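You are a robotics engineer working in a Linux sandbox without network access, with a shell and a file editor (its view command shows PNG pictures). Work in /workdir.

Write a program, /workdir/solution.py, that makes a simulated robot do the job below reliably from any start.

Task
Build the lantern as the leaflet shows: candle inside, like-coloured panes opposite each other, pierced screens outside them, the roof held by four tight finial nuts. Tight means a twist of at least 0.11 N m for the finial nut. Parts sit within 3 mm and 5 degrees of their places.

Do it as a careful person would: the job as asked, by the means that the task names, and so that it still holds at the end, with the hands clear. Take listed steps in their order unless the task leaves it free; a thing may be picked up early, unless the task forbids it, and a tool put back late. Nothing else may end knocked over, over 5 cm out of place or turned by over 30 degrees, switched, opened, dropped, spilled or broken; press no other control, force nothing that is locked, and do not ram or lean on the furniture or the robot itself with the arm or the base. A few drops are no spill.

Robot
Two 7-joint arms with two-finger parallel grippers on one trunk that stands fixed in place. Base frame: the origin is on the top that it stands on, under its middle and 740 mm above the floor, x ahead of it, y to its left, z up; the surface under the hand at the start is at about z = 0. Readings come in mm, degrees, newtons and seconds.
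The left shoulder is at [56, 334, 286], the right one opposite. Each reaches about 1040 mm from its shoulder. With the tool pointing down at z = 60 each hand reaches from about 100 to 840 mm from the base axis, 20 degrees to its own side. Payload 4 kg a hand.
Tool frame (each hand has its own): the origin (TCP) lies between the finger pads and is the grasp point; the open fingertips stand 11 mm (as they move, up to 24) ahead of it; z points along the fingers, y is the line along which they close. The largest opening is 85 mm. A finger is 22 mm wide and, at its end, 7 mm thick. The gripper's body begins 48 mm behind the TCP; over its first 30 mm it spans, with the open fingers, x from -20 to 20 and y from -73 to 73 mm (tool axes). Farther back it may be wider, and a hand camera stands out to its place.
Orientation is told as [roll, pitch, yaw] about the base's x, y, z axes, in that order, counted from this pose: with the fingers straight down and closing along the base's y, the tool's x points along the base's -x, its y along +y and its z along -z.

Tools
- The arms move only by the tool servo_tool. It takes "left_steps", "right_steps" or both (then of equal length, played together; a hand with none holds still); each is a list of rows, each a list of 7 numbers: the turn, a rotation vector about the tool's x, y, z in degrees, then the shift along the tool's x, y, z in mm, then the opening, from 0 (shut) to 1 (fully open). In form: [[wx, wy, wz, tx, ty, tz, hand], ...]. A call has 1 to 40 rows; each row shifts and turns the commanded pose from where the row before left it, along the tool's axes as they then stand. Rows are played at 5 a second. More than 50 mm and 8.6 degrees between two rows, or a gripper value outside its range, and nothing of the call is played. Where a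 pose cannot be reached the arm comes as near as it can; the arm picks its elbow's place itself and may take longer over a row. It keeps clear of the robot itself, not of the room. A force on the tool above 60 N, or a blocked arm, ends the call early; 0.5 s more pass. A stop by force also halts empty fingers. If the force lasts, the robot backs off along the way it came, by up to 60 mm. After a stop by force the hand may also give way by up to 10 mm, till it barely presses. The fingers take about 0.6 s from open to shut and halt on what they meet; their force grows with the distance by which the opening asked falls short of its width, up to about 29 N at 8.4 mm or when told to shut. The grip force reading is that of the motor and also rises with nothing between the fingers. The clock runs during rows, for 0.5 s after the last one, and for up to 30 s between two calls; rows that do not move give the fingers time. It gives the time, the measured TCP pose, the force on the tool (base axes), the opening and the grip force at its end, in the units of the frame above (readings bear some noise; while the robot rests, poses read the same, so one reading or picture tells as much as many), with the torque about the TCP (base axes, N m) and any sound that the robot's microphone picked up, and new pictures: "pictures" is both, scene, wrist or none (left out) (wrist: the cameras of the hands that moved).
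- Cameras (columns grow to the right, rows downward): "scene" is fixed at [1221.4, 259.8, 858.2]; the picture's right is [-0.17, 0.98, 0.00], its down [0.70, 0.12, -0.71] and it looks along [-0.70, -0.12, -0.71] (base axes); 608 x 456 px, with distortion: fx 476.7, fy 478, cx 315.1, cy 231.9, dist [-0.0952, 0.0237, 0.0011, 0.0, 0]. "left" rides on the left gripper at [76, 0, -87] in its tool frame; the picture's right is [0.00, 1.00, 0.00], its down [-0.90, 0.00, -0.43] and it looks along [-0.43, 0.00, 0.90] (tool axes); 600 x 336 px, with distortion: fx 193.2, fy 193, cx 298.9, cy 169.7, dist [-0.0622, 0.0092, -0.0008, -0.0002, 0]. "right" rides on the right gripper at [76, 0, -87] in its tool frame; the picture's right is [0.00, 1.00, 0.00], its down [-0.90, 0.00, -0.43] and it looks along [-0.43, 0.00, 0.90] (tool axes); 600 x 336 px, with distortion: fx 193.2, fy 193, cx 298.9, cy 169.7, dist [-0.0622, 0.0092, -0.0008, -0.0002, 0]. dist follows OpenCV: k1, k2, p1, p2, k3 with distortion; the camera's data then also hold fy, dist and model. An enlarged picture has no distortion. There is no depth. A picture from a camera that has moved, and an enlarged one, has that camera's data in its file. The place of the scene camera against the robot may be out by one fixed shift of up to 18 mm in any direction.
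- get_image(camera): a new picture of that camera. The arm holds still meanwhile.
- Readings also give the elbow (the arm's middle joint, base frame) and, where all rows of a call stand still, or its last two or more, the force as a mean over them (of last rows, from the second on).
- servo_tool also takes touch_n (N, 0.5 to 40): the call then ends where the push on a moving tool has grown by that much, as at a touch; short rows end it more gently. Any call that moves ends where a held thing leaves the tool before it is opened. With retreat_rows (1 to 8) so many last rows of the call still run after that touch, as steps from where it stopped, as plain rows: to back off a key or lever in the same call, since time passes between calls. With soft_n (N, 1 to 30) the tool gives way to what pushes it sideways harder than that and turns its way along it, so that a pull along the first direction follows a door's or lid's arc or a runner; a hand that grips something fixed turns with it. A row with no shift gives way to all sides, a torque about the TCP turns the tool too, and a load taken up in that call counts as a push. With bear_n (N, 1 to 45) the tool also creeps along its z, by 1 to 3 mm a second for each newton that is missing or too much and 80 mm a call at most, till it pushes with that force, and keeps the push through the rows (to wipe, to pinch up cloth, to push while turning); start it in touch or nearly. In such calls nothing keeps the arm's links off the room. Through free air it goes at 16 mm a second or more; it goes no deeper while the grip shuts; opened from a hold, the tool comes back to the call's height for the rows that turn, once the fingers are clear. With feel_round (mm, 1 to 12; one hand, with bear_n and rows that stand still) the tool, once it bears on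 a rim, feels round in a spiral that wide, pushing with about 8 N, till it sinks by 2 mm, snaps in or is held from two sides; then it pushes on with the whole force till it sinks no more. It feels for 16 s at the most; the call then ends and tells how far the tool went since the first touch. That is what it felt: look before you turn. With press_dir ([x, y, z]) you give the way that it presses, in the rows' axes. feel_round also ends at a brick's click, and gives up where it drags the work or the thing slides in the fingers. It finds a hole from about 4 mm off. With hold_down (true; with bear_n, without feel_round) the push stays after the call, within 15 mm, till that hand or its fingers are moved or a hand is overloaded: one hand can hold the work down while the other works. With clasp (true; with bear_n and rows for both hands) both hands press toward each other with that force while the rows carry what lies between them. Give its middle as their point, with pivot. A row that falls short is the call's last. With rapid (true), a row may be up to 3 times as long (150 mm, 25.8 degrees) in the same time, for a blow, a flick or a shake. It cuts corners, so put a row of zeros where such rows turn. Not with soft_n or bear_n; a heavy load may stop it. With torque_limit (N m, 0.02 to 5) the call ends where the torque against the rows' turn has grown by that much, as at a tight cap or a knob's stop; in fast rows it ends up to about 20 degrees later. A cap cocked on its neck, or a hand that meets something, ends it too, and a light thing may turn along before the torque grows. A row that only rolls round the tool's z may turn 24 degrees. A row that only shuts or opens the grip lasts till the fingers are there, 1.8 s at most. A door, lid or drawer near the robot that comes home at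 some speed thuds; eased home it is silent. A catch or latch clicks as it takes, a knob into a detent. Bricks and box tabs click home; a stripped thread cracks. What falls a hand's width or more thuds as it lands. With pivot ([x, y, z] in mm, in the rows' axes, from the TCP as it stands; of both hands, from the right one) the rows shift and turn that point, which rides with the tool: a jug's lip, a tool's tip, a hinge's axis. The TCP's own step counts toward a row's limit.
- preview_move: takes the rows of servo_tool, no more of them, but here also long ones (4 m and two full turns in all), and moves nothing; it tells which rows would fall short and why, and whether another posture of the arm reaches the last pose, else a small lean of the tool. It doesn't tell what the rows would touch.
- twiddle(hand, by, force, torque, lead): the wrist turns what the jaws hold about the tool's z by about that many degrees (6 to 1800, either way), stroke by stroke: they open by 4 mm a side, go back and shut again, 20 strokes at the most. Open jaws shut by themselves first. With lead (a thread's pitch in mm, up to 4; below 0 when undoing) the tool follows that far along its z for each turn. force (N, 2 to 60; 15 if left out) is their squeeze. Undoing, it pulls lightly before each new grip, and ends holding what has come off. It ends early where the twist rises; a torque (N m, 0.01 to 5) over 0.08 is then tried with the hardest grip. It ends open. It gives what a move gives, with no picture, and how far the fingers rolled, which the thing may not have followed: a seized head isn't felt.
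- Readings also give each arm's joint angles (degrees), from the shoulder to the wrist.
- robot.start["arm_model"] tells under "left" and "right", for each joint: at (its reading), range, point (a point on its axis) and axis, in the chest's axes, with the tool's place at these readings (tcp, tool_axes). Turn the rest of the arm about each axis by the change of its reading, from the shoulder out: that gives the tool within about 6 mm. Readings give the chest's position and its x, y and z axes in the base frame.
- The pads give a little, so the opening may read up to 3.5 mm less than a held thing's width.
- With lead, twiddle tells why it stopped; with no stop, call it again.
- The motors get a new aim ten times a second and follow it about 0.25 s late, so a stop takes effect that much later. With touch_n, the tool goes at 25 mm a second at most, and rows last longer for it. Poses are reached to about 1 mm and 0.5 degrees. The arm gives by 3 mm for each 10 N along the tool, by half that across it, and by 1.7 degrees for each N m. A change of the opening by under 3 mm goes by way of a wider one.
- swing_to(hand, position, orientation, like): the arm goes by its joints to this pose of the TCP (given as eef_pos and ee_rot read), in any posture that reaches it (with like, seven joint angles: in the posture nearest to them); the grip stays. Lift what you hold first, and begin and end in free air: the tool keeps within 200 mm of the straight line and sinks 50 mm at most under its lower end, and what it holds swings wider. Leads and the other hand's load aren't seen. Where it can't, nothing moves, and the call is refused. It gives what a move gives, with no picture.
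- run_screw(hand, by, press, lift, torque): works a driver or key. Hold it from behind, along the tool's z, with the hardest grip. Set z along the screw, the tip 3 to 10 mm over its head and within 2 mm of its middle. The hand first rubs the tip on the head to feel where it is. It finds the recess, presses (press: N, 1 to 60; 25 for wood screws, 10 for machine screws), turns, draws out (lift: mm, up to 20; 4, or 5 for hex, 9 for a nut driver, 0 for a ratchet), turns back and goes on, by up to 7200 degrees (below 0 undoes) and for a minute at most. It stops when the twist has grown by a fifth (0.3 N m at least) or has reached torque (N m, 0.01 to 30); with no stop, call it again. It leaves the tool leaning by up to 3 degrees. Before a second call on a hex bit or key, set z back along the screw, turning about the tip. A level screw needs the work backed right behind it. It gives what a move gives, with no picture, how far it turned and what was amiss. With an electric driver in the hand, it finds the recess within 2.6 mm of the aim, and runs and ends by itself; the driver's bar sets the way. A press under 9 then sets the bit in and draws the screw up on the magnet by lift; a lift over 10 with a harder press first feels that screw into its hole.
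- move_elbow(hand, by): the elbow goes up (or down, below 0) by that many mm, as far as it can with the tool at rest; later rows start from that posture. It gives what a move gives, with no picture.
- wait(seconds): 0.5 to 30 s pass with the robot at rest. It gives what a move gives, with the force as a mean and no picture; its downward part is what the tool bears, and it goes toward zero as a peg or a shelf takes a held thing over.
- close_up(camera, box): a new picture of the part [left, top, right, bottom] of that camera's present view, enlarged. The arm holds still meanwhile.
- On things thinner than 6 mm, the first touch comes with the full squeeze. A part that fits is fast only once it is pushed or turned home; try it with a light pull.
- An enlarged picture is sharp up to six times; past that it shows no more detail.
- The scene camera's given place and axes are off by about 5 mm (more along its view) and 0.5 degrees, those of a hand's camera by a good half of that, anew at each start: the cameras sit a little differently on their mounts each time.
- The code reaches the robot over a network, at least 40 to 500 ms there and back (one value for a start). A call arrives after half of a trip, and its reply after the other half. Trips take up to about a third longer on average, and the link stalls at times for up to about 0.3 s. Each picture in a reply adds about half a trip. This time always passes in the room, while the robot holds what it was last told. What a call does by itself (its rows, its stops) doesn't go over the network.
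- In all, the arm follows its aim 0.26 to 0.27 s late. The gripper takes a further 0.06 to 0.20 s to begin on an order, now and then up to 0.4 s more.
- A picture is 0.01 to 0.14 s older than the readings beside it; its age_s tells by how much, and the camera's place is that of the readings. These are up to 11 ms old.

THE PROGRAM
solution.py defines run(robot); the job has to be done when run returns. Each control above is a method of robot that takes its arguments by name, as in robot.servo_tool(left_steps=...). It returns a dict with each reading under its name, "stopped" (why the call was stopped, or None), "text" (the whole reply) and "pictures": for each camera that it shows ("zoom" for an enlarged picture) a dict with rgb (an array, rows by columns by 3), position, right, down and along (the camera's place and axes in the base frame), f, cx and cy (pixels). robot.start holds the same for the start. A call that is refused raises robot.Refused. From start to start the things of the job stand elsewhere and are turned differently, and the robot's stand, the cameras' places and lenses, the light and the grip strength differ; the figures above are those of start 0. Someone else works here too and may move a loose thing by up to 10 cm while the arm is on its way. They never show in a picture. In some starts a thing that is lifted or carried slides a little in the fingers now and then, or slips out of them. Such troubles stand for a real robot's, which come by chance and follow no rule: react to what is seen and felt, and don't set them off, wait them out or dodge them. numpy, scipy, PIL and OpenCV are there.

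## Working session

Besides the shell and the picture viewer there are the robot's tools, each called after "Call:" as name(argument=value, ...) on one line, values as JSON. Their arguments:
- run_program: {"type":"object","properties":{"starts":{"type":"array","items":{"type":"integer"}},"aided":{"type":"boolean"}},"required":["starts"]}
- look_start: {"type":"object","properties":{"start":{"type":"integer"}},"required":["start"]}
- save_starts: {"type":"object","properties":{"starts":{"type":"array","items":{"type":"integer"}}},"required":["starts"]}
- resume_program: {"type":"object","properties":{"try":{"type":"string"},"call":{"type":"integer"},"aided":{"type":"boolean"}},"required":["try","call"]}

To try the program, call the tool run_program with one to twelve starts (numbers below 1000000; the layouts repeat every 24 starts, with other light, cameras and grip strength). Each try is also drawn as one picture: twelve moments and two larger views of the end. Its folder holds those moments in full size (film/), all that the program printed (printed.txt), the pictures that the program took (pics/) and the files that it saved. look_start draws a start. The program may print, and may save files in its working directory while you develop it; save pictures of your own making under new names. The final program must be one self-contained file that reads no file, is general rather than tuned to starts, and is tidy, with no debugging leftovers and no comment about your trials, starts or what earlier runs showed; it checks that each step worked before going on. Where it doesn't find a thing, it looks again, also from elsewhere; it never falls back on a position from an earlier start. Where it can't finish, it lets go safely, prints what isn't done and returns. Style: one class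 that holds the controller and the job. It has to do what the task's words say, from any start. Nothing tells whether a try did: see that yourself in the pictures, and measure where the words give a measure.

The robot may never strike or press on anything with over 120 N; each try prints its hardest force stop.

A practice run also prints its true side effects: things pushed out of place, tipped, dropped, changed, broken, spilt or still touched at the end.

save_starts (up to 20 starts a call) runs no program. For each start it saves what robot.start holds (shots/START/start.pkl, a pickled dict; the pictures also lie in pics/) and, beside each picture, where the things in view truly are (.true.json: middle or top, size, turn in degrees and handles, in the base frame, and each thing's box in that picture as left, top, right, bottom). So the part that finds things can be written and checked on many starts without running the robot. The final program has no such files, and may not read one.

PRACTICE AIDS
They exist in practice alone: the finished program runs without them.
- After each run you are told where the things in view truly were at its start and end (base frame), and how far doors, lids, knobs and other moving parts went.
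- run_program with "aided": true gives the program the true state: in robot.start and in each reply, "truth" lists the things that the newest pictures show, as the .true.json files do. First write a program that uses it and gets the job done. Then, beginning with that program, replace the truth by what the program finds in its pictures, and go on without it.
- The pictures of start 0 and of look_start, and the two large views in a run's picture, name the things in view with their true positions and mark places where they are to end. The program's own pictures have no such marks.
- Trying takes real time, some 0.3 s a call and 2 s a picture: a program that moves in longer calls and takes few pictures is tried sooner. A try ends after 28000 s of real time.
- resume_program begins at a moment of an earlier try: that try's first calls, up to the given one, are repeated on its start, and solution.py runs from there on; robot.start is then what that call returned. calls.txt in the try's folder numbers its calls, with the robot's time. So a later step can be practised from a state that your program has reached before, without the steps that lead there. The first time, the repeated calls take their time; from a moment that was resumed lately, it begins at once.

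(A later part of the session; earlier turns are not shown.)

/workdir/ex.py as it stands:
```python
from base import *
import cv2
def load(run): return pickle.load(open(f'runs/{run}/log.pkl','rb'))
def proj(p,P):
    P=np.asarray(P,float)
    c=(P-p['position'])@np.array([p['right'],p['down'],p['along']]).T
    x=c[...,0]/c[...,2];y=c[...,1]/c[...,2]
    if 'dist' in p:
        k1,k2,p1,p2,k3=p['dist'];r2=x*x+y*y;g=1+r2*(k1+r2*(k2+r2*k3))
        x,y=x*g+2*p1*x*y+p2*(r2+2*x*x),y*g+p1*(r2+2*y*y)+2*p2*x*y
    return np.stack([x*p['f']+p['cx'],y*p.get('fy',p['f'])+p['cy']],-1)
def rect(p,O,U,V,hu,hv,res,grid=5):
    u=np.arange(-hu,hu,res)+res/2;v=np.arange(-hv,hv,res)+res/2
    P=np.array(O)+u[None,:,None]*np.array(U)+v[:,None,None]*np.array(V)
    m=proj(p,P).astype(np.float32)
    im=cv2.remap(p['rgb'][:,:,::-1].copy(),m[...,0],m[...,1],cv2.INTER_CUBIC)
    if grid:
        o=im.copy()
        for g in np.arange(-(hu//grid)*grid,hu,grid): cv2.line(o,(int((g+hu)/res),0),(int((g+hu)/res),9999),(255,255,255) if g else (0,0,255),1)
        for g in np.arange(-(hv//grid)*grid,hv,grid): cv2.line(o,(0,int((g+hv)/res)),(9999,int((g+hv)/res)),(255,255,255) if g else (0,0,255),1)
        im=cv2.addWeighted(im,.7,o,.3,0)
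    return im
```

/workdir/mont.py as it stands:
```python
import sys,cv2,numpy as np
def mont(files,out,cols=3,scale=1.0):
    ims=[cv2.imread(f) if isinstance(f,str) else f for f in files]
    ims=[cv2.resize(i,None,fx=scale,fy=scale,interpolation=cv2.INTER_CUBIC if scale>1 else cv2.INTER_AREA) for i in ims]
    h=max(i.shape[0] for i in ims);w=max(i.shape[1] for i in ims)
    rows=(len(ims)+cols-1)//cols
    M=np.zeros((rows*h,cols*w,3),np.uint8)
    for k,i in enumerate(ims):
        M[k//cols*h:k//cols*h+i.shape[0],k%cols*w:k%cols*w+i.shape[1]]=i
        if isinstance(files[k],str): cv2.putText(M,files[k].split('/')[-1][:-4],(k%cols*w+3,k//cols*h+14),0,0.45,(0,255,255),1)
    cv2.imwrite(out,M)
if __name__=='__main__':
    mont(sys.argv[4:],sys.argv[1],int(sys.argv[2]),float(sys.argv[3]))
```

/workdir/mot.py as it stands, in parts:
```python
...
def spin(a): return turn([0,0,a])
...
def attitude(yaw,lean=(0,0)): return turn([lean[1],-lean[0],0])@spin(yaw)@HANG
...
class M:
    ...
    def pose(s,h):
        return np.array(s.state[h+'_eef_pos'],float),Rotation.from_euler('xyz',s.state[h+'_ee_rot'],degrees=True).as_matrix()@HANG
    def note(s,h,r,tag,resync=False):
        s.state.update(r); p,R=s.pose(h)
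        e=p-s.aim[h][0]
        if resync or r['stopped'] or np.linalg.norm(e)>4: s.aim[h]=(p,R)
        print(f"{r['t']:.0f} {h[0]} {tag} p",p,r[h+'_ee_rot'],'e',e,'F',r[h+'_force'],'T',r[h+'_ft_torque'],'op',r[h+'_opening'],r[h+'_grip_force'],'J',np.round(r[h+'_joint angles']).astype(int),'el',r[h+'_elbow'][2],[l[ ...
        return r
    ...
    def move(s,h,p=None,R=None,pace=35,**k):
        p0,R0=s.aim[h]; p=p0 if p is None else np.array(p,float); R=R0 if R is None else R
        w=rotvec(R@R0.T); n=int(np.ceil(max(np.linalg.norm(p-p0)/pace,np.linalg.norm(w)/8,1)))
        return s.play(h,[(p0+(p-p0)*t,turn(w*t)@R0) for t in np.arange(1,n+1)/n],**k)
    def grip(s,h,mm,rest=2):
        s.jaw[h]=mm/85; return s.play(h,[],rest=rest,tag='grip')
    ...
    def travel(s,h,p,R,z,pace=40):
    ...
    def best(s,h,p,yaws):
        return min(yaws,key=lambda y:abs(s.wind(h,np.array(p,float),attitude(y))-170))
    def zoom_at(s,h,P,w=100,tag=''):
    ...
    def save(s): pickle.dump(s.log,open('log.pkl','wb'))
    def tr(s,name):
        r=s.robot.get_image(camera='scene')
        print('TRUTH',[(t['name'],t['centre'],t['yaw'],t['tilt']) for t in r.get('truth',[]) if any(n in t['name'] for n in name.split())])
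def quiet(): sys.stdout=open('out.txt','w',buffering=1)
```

View /workdir/pics/m.png

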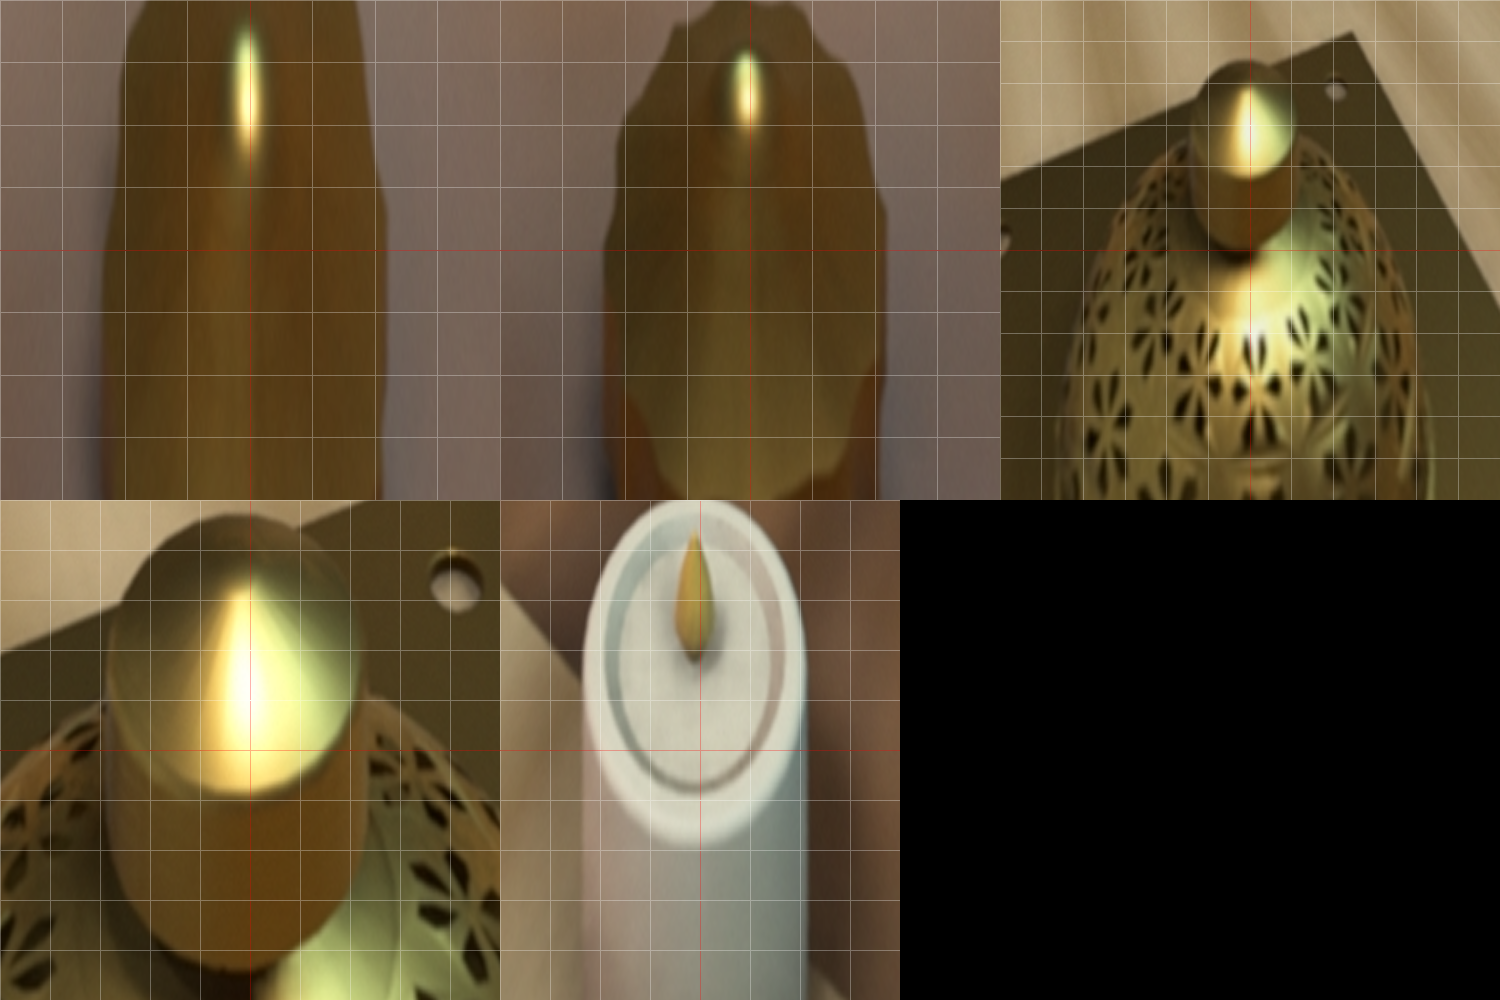

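```bash
cd /workdir; tail -3 runs/010_start0/calls.txt; cat > solution.py <<'E'
import sys; sys.path.insert(0,'/workdir')
from mot import *
def run(robot):
    quiet(); b=M(robot)
    try: job(b)
    finally: b.save()
def job(b):
    F=np.array([372,148.4,0]); fy=-16.7
    b.travel('right',[350,-280,350],attitude(-120),300)
    h='left'
    b.move(h,[600,280,260],attitude(177))
    C=np.array([572,276,8.]); ry=-139
    y=b.best(h,C,[ry+90*k for k in range(4)])
    b.jaw[h]=50/85
    b.travel(h,C+[0,0,130],attitude(y),200)
    b.move(h,C+[0,0,78],touch_n=6)
    b.grip(h,0); b.move(h,C+[0,0,100],pace=10);  b.move(h,C+[0,0,200],rest=4)
    p,R=b.pose(h); b.zoom_at(h,p+R@[30,0,78],330,'roof held')
    y=b.best(h,F,[fy+90*k for k in range(4)])
    b.travel(h,F+[0,0,78+175],attitude(y),260)
    b.move(h,F+[0,0,78+165])
    p,R=b.pose(h); b.zoom_at(h,p+R@[30,0,78],330,'roof held'); b.zoom_at(h,p+R@[54,54,78],100,'hole'); b.zoom_at(h,p+R@[54,-54,78],100,'hole')
    b.move(h,F+[0,0,78+140],pace=2,touch_n=6)
    b.grip(h,50); b.move(h,F+[0,0,290]); b.tr('roof frame')
    b.zoom_at(h,F+[0,0,150],330,'roof on')
    N=np.array([558,141,0.])
    b.jaw[h]=40/85
    b.travel(h,N+[0,0,80],attitude(150),290)
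    b.move(h,N+[0,0,26],touch_n=6); b.grip(h,0); b.move(h,N+[0,0,100]);
    p,R=b.pose(h); b.zoom_at(h,p+R@[0,0,15],100,'nut held')
    S=F+spin(fy)@[54,54,0]; y=b.best(h,S,[fy+45,fy+225])
    b.travel(h,S+[0,0,26+175],attitude(y),270)
    b.zoom_at(h,S+[0,0,160],100,'nut over')
    b.move(h,S+[0,0,26+140],pace=1.5,touch_n=4); b.tr('nut frame')
    b.zoom_at(h,S+[0,0,160],100,'nut on'); b.zoom_at('scene',S+[0,0,160],100,'nut on')
    for i in range(3):
        b.note(h,b.robot.twiddle(hand=h,by=1800,lead=0.8,torque=0.15),'twiddle',True); b.tr('nut frame')
        b.zoom_at('scene',S+[0,0,160],100,'nut on')
E
```

```text
141 262.7 s servo_tool
142 264.0 s servo_tool
143 264.1 s get_image
```

Call:
resume_program(try="010_start0", call=143, aided=true)

```text
start 0: the program ran to its end; ended at 503 s after 38 calls; force stops 0; side effects: none; picture: runs/012_start0/film.png
truly, at the start (base frame, mm): lantern frame middle [372.0, 148.0, 80.0], turned -17.0 degrees; pierced screen middle [281.0, -242.0, 70.0], turned -42.0 degrees; pierced screen middle [316.0, -203.0, 70.0], turned -42.0 degrees; pierced screen middle [351.0, -164.0, 70.0], turned -42.0 degrees; pierced screen middle [386.0, -126.0, 70.0], turned -42.0 degrees; orange pane middle [185.0, -154.0, 70.0], turned -42.0 degrees; purple pane middle [220.0, -115.0, 70.0], turned -42.0 degrees; orange pane middle [255.0, -77.0, 70.0], turned -42.0 degrees; purple pane middle [290.0, -38.0, 70.0], turned -42.0 degrees; pillar candle middle [726.0, 308.0, 51.0], turned -8.0 degrees; lantern roof middle [572.0, 276.0, 48.0], turned -139.0 degrees; finial nut middle [558.0, 141.0, 15.0], turned 70.0 degrees; finial nut middle [603.0, 2.0, 15.0], turned -34.0 degrees; finial nut middle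 [755.0, 163.0, 23.0], turned 25.0 degrees; finial nut middle [785.0, 102.0, 15.0], turned 142.0 degrees; lantern sheet board middle [286.0, -139.0, 15.0], turned 48.0 degrees
truly, at the end (base frame, mm): lantern frame middle [373.0, 149.0, 80.0], turned -17.0 degrees; pierced screen middle [356.0, 93.0, 80.0], turned -17.0 degrees; pierced screen middle [317.0, 166.0, 80.0], turned 73.0 degrees; pierced screen middle [389.0, 205.0, 80.0], turned -17.0 degrees; pierced screen middle [428.0, 133.0, 80.0], turned 73.0 degrees; orange pane middle [422.0, 134.0, 80.0], turned 73.0 degrees; purple pane middle [388.0, 197.0, 80.0], turned -17.0 degrees; orange pane middle [324.0, 163.0, 80.0], turned 73.0 degrees; purple pane middle [358.0, 99.0, 80.0], turned -17.0 degrees; pillar candle middle [726.0, 308.0, 51.0], turned -8.0 degrees; lantern roof middle [373.0, 149.0, 186.0], turned -106.0 degrees; finial nut middle [440.0, 185.0, 164.0], turned -157.0 degrees; finial nut middle [603.0, 2.0, 15.0], turned -34.0 degrees; finial nut middle [756.0, 163.0, 23.0], turned 25.0 degrees; finial nut middle [785.0, 102.0, 15.0], turned 142.0 degrees; lantern roof board middle [640.0, 244.0, 4.0], turned 46.0 degrees
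```

```bash
cd /workdir; cat runs/012_start0/out.txt | sed 's/J \[[^]]*\] el [0-9.]*//' | cut -c1-700; python3 -c "
from ex import *
from mont import mont
L=load('012_start0')
ims=[l[2]['rgb'][:,:,::-1].copy() for l in L]
mont(ims,'pics/m.png',3)
"
```

```text
266 r travel p [ 348.8 -280.1  349.3] [0.0, 0.0, -120.0] e [-1.2 -0.1 -0.7] F [0.6, 0.8, 1.7] T [-0.02, 0.01, 0.02] op 14.2 0.0  
268 l  p [600.2 280.6 260. ] [0.0, 0.2, 177.1] e [0.2 0.6 0. ] F [-0.4, -0.1, -0.1] T [0.0, 0.01, 0.02] op 59.6 0.1  
270 l travel p [571.6 276.3 137.4] [-0.1, -0.2, 131.0] e [-0.4  0.3 -0.6] F [-0.1, -0.7, 0.2] T [0.0, -0.02, 0.03] op 49.6 0.1  
273 l  p [572.1 276.9  85.1] [-0.1, -0.1, 131.1] e [ 0.1  0.9 -0.9] F [0.2, -0.7, 1.0] T [0.01, 0.0, -0.02] op 49.6 0.0  
275 l grip p [572.2 276.8  86. ] [-0.1, -0.1, 131.1] e [0.2 0.8 0. ] F [0.0, 0.2, 0.1] T [0.04, 0.03, 0.01] op 26.1 28.9  
276 l  p [572.3 276.3 108. ] [-0.2, -0.1, 131.1] e [0.3 0.3 0. ] F [0.4, 0.8, -2.7] T [-0.01, 0.02, 0.01] op 26.1 29.1  
278 l  p [572.4 276.6 207.5] [-0.2, -0.1, 131.1] e [ 0.4  0.6 -0.5] F [-0.2, -0.5, -2.8] T [-0.02, 0.01, -0.01] op 26.1 29.3  
281 l travel p [371.3 149.  253.3] [0.0, 0.1, 163.3] e [-0.7  0.6  0.3] F [0.1, -0.4, -2.0] T [0.0, 0.02, 0.0] op 26.1 29.4  
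282 l  p [371.9 149.  243.6] [0.0, 0.1, 163.2] e [-0.1  0.6  0.6] F [-0.5, -0.2, -1.2] T [-0.01, -0.03, 0.04] op 26.1 28.6  
286 l  p [372.  148.4 224.2] [0.0, 0.1, 163.2] e [0.  0.  6.2] F [-0.1, 0.4, -1.2] T [0.01, 0.02, -0.01] op 26.1 28.4  ["stopped in row 13 (left hand): the force on the tool changed by as much as was asked; the commanded pose now lies on the row's line, as far along as the tool got"]
288 l grip p [372.  148.4 224.3] [0.0, 0.1, 163.2] e [0.  0.  0.1] F [-0.3, 0.5, 0.0] T [-0.03, 0.01, -0.02] op 49.9 0.1  
289 l  p [372.7 149.2 289.6] [0.0, 0.2, 163.2] e [ 0.7  0.8 -0.4] F [0.4, 0.2, -0.6] T [-0.01, 0.02, -0.01] op 49.9 0.0  
TRUTH [('lantern frame', [372.0, 148.0, 80.0], -17.0, 0), ('lantern roof', [372.0, 148.0, 186.0], -106.0, 0)]
293 l travel p [556.7 141.9  79. ] [0.1, 0.0, 150.1] e [-1.3  0.9 -1. ] F [0.4, 1.1, -0.6] T [0.01, -0.02, -0.01] op 40.0 0.1  
296 l  p [556.6 142.3  30.6] [0.0, 0.0, 150.1] e [-1.4  1.3  4.6] F [-1.9, -0.3, 1.2] T [-0.01, -0.02, -0.02] op 39.7 0.1  ["stopped in row 3 (left hand): the force on the tool changed by as much as was asked; the commanded pose now lies on the row's line, as far along as the tool got"]
297 l grip p [556.9 142.   32. ] [0.0, 0.1, 150.1] e [ 0.3 -0.3  1.4] F [0.0, 0.2, 2.5] T [-0.01, -0.03, -0.01] op 21.4 28.5  
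298 l  p [557.8 140.9  99.6] [0.1, 0.0, 150.1] e [-0.2 -0.1 -0.4] F [-0.7, 0.0, -0.2] T [-0.02, 0.01, -0.01] op 21.4 29.5  
303 l travel p [439.  184.8 200.6] [0.2, 0.1, -151.6] e [-0.24  0.2  -0.4 ] F [0.0, -0.1, 0.3] T [0.0, 0.0, 0.0] op 21.4 29.5  
305 l  p [439.2 184.4 191.8] [0.1, 0.0, -151.7] e [-0.04 -0.2  25.8 ] F [-1.4, 0.5, 0.5] T [-0.03, 0.04, -0.02] op 21.4 28.8  ["stopped in row 9 (left hand): the force on the tool changed by as much as was asked; the commanded pose now lies on the row's line, as far along as the tool got"]
TRUTH [('lantern frame', [372.0, 148.0, 80.0], -17.0, 0), ('finial nut', [441.0, 185.0, 175.0], 129.0, 0), ('finial nut', [603.0, 2.0, 15.0], -34.0, 0), ('finial nut', [756.0, 163.0, 23.0], 25.0, 0), ('finial nut', [785.0, 102.0, 15.0], 142.0, 0)]
370 l twiddle p [440.2 183.4 190.5] [-0.5, -0.5, -61.6] e [ 1.  -1.  -1.3] F [-0.3, 0.2, 0.5] T [-0.01, -0.02, 0.01] op 32.4 0.1  ['fingers rolled: 990.0', 'strokes: 6']
TRUTH [('lantern frame', [372.0, 148.0, 80.0], -17.0, 0), ('finial nut', [440.0, 185.0, 167.0], -137.0, 0), ('finial nut', [603.0, 2.0, 15.0], -34.0, 0), ('finial nut', [756.0, 163.0, 23.0], 25.0, 0), ('finial nut', [785.0, 102.0, 15.0], 142.0, 0)]
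441 l twiddle p [439.6 184.8 188.7] [-0.7, 0.5, -61.6] e [-0.6  1.4 -1.8] F [0.3, -0.1, 0.1] T [-0.02, 0.0, 0.0] op 32.4 0.1  ['fingers rolled: 900.0', 'strokes: 6']
TRUTH [('lantern frame', [372.0, 148.0, 80.0], -17.0, 0), ('finial nut', [440.0, 185.0, 165.0], 43.0, 0), ('finial nut', [603.0, 2.0, 15.0], -34.0, 0), ('finial nut', [756.0, 163.0, 23.0], 25.0, 0), ('finial nut', [785.0, 102.0, 15.0], 142.0, 0)]
502 l twiddle p [440.  184.8 188.2] [1.4, 0.1, 98.7] e [ 0.4  0.  -0.5] F [0.7, -0.4, 0.3] T [0.01, 0.02, -0.03] op 32.4 0.1  ['fingers rolled: 552.0', 'strokes: 6', 'stopped: the twist at the wrist rose to the torque asked for']
TRUTH [('lantern frame', [373.0, 149.0, 80.0], -17.0, 0), ('finial nut', [440.0, 185.0, 164.0], -157.0, 0), ('finial nut', [603.0, 2.0, 15.0], -34.0, 0), ('finial nut', [756.0, 163.0, 23.0], 25.0, 0), ('finial nut', [785.0, 102.0, 15.0], 142.0, 0)]
```

View /workdir/pics/m.png

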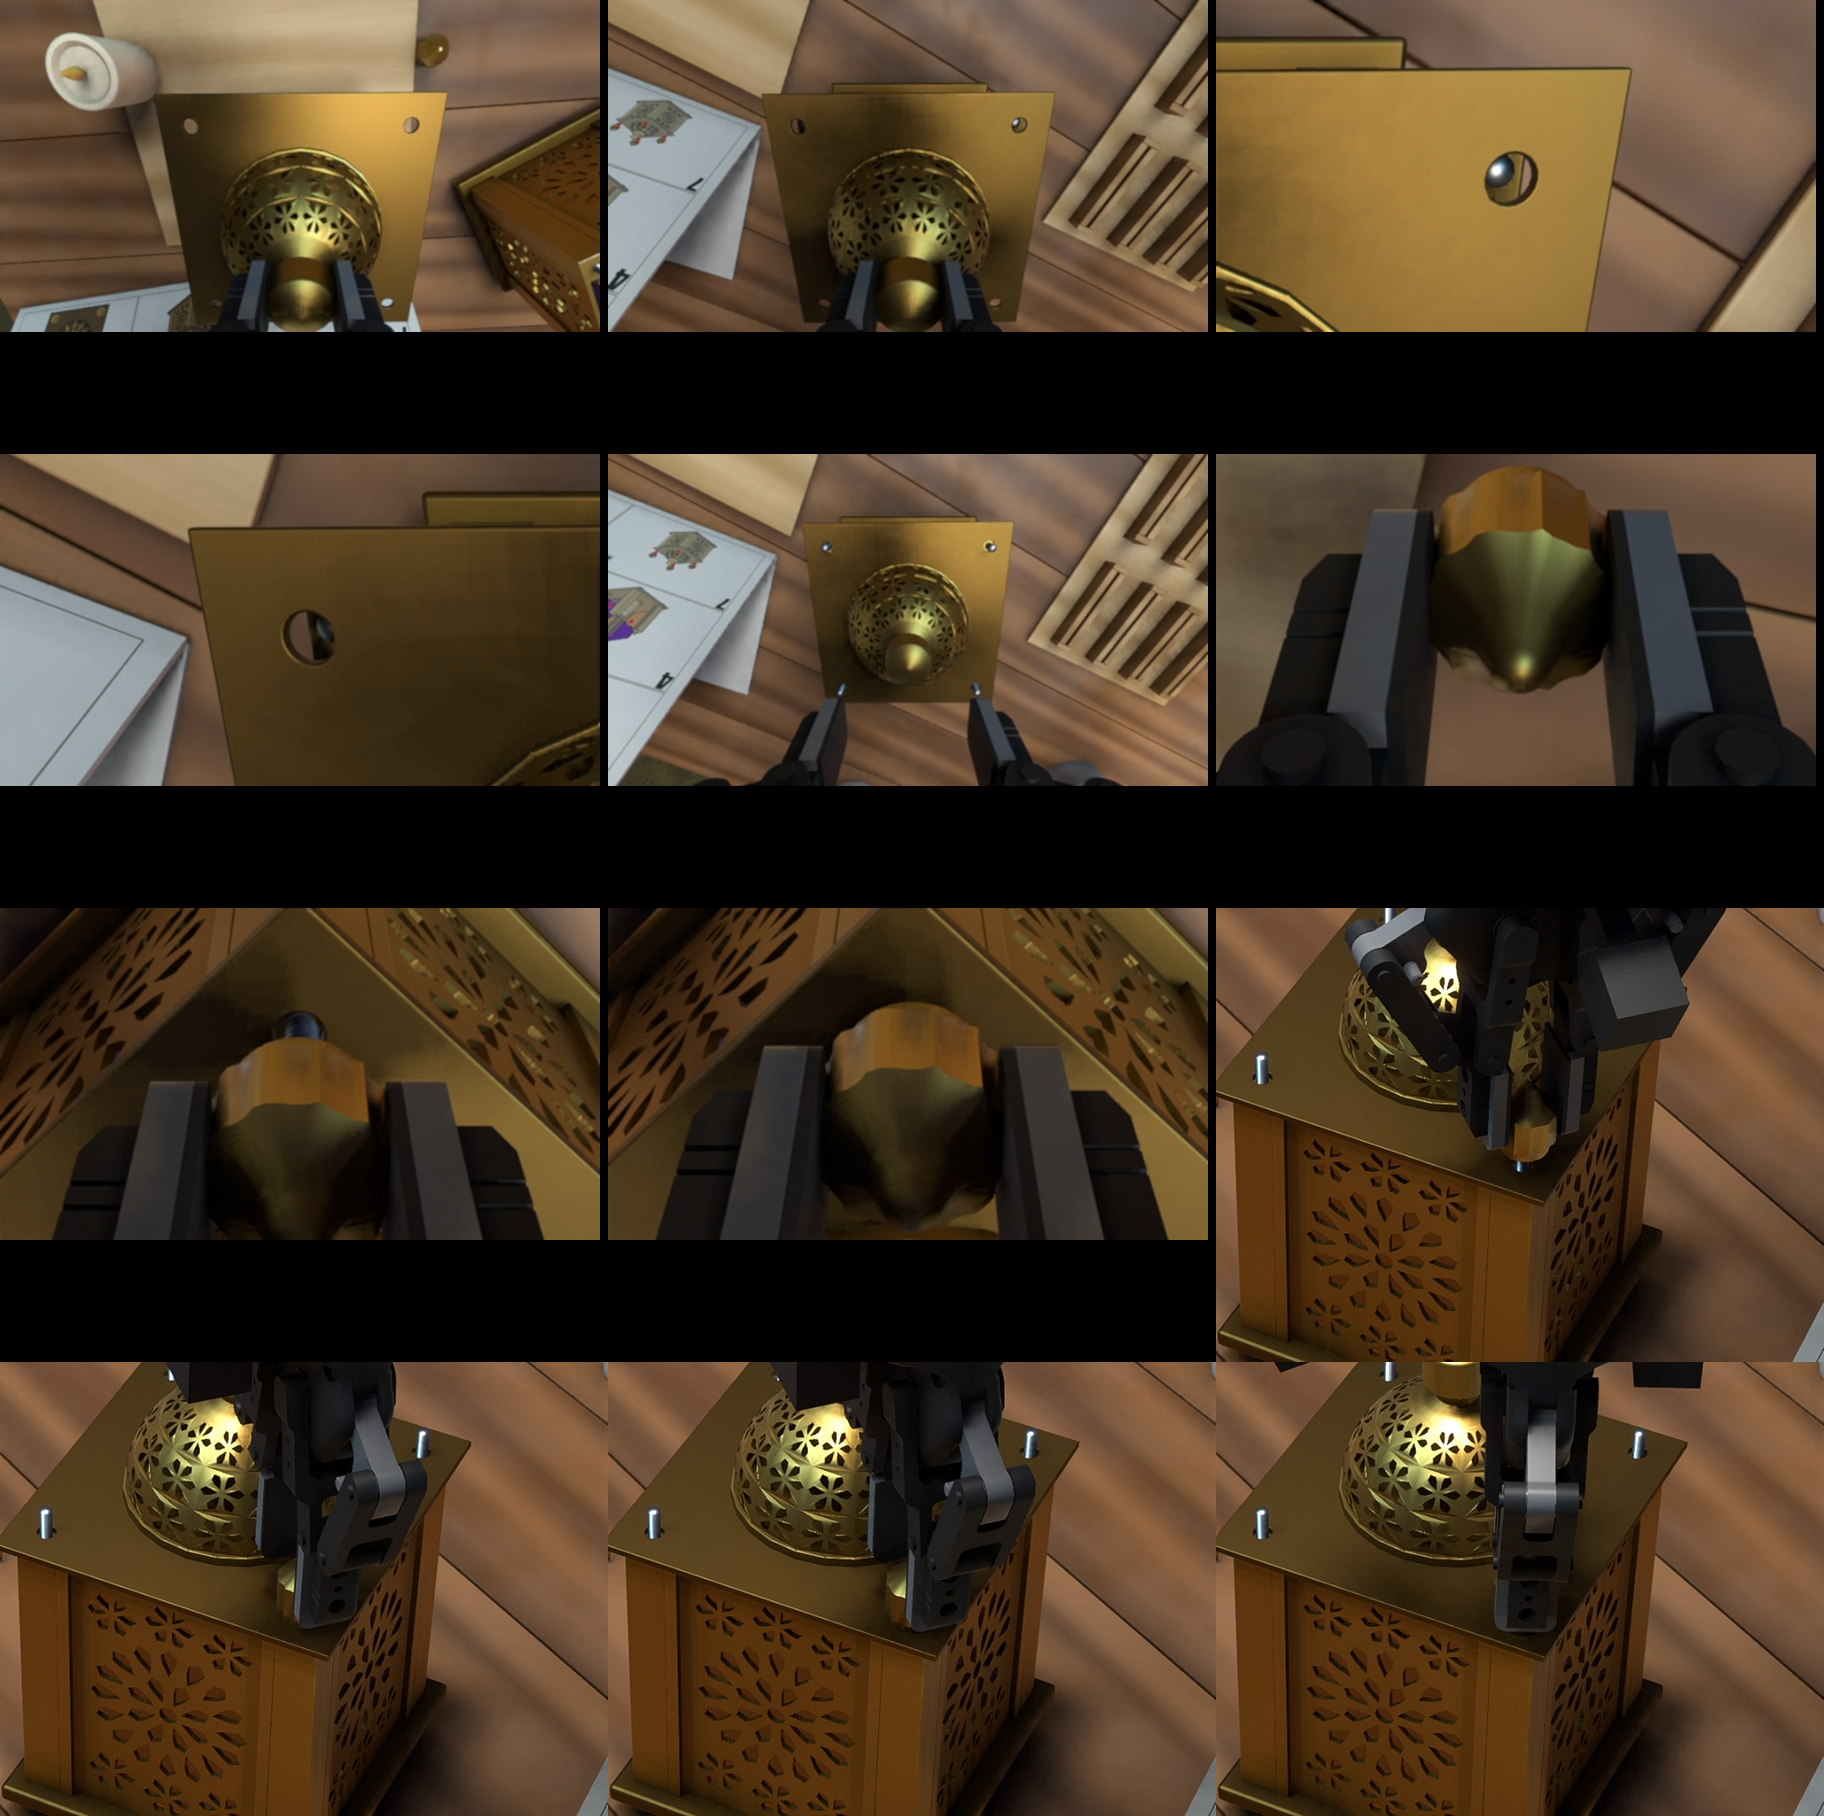

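```bash
cd /workdir; ls -la; ls runs; cat mot.py; cat ex.py; cat mont.py
```

```text
total 64
drwxr-xr-x  7 agent agent 4096 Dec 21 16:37 .
drwxr-xr-x 22 root  root  4096 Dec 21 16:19 ..
drwxr-xr-x  2 agent agent 4096 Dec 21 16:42 __pycache__
-rw-r--r--  1 agent agent 3165 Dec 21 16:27 base.py
-rw-r--r--  1 agent agent 1144 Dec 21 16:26 ex.py
-rw-r--r--  1 agent agent  316 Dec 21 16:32 geo1.pkl
-rw-r--r--  1 agent agent 3187 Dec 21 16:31 geo1.py
-rw-r--r--  1 agent agent  746 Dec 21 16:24 mont.py
-rw-r--r--  1 agent agent 4731 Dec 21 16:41 mot.py
drwxr-xr-x  2 agent agent 4096 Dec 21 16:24 pics
drwxr-xr-x 12 agent agent 4096 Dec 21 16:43 runs
drwxr-xr-x 26 agent agent 4096 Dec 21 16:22 shots
-rw-r--r--  1 agent agent 1744 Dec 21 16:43 solution.py
drwxr-xr-x  3 agent agent 4096 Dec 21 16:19 start0
-rw-r--r--  1 agent agent  726 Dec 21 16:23 tab.py
002_start1
004_start0
005_start0
006_start0
007_start0
008_start0
009_start16
010_start0
011_start0
012_start0
import numpy as np, sys, pickle
from scipy.spatial.transform import Rotation
np.set_printoptions(suppress=True,precision=2,linewidth=200)
UP=np.array([0.,0,1]); HANG=np.diag([-1.,1,-1]); WRIST=309.5
def turn(v): return Rotation.from_rotvec(np.array(v,float),degrees=True).as_matrix()
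def rotvec(R): return Rotation.from_matrix(R).as_rotvec(degrees=True)
def spin(a): return turn([0,0,a])
def heading(a): return np.array([np.cos(np.radians(a)),np.sin(np.radians(a)),0])
def bearing(v): return np.degrees(np.arctan2(v[1],v[0]))
def wrap(a,period=360): return (a+period/2)%period-period/2
def attitude(yaw,lean=(0,0)): return turn([lean[1],-lean[0],0])@spin(yaw)@HANG
def yaw_lean(R):
    z=R[:,2]; s=np.hypot(z[0],z[1]); lean=z[:2]*np.degrees(np.arctan2(s,-z[2]))/max(s,1e-9)
    return bearing((turn([-lean[1],lean[0],0])@R@HANG)[:,0]),lean
class M:
    def __init__(s,robot):
        s.robot=robot; s.state=dict(robot.start); s.log=[]
        s.aim={h:s.pose(h) for h in('left','right')}
        s.jaw={h:min(1,s.state[h+'_opening']/85) for h in s.aim}
        s.shoulder={'left':np.array([60,330,286.]),'right':np.array([60,-330,286.])}
    def pose(s,h):
        return np.array(s.state[h+'_eef_pos'],float),Rotation.from_euler('xyz',s.state[h+'_ee_rot'],degrees=True).as_matrix()@HANG
    def note(s,h,r,tag,resync=False):
        s.state.update(r); p,R=s.pose(h)
        e=p-s.aim[h][0]
        if resync or r['stopped'] or np.linalg.norm(e)>4: s.aim[h]=(p,R)
        print(f"{r['t']:.0f} {h[0]} {tag} p",p,r[h+'_ee_rot'],'e',e,'F',r[h+'_force'],'T',r[h+'_ft_torque'],'op',r[h+'_opening'],r[h+'_grip_force'],'J',np.round(r[h+'_joint angles']).astype(int),'el',r[h+'_elbow'][2],[l[:400] for l in r['text'].split('\n') if not l.startswith(('left_','right_','chest','t:','left joints','right joints'))] or '')
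        return r
    def play(s,h,poses,rest=1,tag='',**k):
        rows=[];p0,R0=s.aim[h]
        for p,R in poses:
            rows.append([*rotvec(R0.T@R),*(R0.T@(p-p0)),s.jaw[h]]);p0,R0=p,R
        rows+=[[0]*6+[s.jaw[h]]]*rest
        s.aim[h]=(p0,R0)
        for i in range(0,len(rows),40):
            r=s.robot.servo_tool(**{h+'_steps':[[float(x) for x in w] for w in rows[i:i+40]]},**k)
            if r['stopped']: break
        return s.note(h,r,tag,resync='bear_n' in k or 'soft_n' in k)
    def move(s,h,p=None,R=None,pace=35,**k):
        p0,R0=s.aim[h]; p=p0 if p is None else np.array(p,float); R=R0 if R is None else R
        w=rotvec(R@R0.T); n=int(np.ceil(max(np.linalg.norm(p-p0)/pace,np.linalg.norm(w)/8,1)))
        return s.play(h,[(p0+(p-p0)*t,turn(w*t)@R0) for t in np.arange(1,n+1)/n],**k)
    def grip(s,h,mm,rest=2):
        s.jaw[h]=mm/85; return s.play(h,[],rest=rest,tag='grip')
    def wind(s,h,p,R):
        return (yaw_lean(R)[0]-bearing(p-R[:,2]*WRIST-s.shoulder[h]))%360
    def travel(s,h,p,R,z,pace=40):
        p=np.array(p,float);p0,R0=s.aim[h];y0,l0=yaw_lean(R0);y1,l1=yaw_lean(R)
        j7=s.state[h+'_joint angles'][6]; w=180+(-j7 if h=='left' else j7)
        w0=w+wrap(s.wind(h,p0,R0)-w)
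        az=lambda p,R:bearing(p-R[:,2]*WRIST-s.shoulder[h])
        y1=y0+s.wind(h,p,R)-w0+wrap(az(p,R)-az(p0,R0))
        a=np.r_[p0[:2],max(z,p0[2])];b=np.r_[p[:2],max(z,p[2])]
        poses=[]
        for (pa,ya,la),(pb,yb,lb) in (((p0,y0,l0),(a,y0,l0)),((a,y0,l0),(b,y1,l1)),((b,y1,l1),(p,y1,l1))):
            n=int(np.ceil(max(np.linalg.norm(pb-pa)/pace,(abs(yb-ya)+np.linalg.norm(lb-la))/8)))
            poses+=[(pa+(pb-pa)*t,attitude(ya+(yb-ya)*t,la+(lb-la)*t)) for t in np.arange(1,n+1)/max(n,1)]
        return s.play(h,poses,tag='travel')
    def best(s,h,p,yaws):
        return min(yaws,key=lambda y:abs(s.wind(h,np.array(p,float),attitude(y))-170))
    def zoom_at(s,h,P,w=100,tag=''):
        if h=='scene':
            from ex import proj
            u=proj(s.robot.start['pictures']['scene'],P); box=[u[0]-w/2,u[1]-w*.375,u[0]+w/2,u[1]+w*.375]
        else:
            p,R=s.pose(h); c=R.T@(np.array(P)-p)-[76,0,-87]
            x=np.array([[0,1,0],[-.9025,0,-.4307],[-.4307,0,.9025]])@c; x=x[:2]/x[2]; r2=x@x
            u=x*(1-.0622*r2+.0092*r2*r2)*193.2+[298.9,169.7]
            box=[max(0,u[0]-w/2),max(0,u[1]-w*.28),min(600,u[0]+w/2),min(336,u[1]+w*.28)]
        r=s.robot.close_up(camera=h,box=[int(b) for b in box]); p=r['pictures']['zoom']
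        s.log.append((tag,h,p,s.pose(h) if h!='scene' else None)); s.truth=r.get('truth'); return p
    def save(s): pickle.dump(s.log,open('log.pkl','wb'))
    def tr(s,name):
        r=s.robot.get_image(camera='scene')
        print('TRUTH',[(t['name'],t['centre'],t['yaw'],t['tilt']) for t in r.get('truth',[]) if any(n in t['name'] for n in name.split())])
def quiet(): sys.stdout=open('out.txt','w',buffering=1)
from base import *
import cv2
def load(run): return pickle.load(open(f'runs/{run}/log.pkl','rb'))
def proj(p,P):
    P=np.asarray(P,float)
    c=(P-p['position'])@np.array([p['right'],p['down'],p['along']]).T
    x=c[...,0]/c[...,2];y=c[...,1]/c[...,2]
    if 'dist' in p:
        k1,k2,p1,p2,k3=p['dist'];r2=x*x+y*y;g=1+r2*(k1+r2*(k2+r2*k3))
        x,y=x*g+2*p1*x*y+p2*(r2+2*x*x),y*g+p1*(r2+2*y*y)+2*p2*x*y
    return np.stack([x*p['f']+p['cx'],y*p.get('fy',p['f'])+p['cy']],-1)
def rect(p,O,U,V,hu,hv,res,grid=5):
    u=np.arange(-hu,hu,res)+res/2;v=np.arange(-hv,hv,res)+res/2
    P=np.array(O)+u[None,:,None]*np.array(U)+v[:,None,None]*np.array(V)
    m=proj(p,P).astype(np.float32)
    im=cv2.remap(p['rgb'][:,:,::-1].copy(),m[...,0],m[...,1],cv2.INTER_CUBIC)
    if grid:
        o=im.copy()
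        for g in np.arange(-(hu//grid)*grid,hu,grid): cv2.line(o,(int((g+hu)/res),0),(int((g+hu)/res),9999),(255,255,255) if g else (0,0,255),1)
        for g in np.arange(-(hv//grid)*grid,hv,grid): cv2.line(o,(0,int((g+hv)/res)),(9999,int((g+hv)/res)),(255,255,255) if g else (0,0,255),1)
        im=cv2.addWeighted(im,.7,o,.3,0)
    return im
import sys,cv2,numpy as np
def mont(files,out,cols=3,scale=1.0):
    ims=[cv2.imread(f) if isinstance(f,str) else f for f in files]
    ims=[cv2.resize(i,None,fx=scale,fy=scale,interpolation=cv2.INTER_CUBIC if scale>1 else cv2.INTER_AREA) for i in ims]
    h=max(i.shape[0] for i in ims);w=max(i.shape[1] for i in ims)
    rows=(len(ims)+cols-1)//cols
    M=np.zeros((rows*h,cols*w,3),np.uint8)
    for k,i in enumerate(ims):
        M[k//cols*h:k//cols*h+i.shape[0],k%cols*w:k%cols*w+i.shape[1]]=i
        if isinstance(files[k],str): cv2.putText(M,files[k].split('/')[-1][:-4],(k%cols*w+3,k//cols*h+14),0,0.45,(0,255,255),1)
    cv2.imwrite(out,M)
if __name__=='__main__':
    mont(sys.argv[4:],sys.argv[1],int(sys.argv[2]),float(sys.argv[3]))
```

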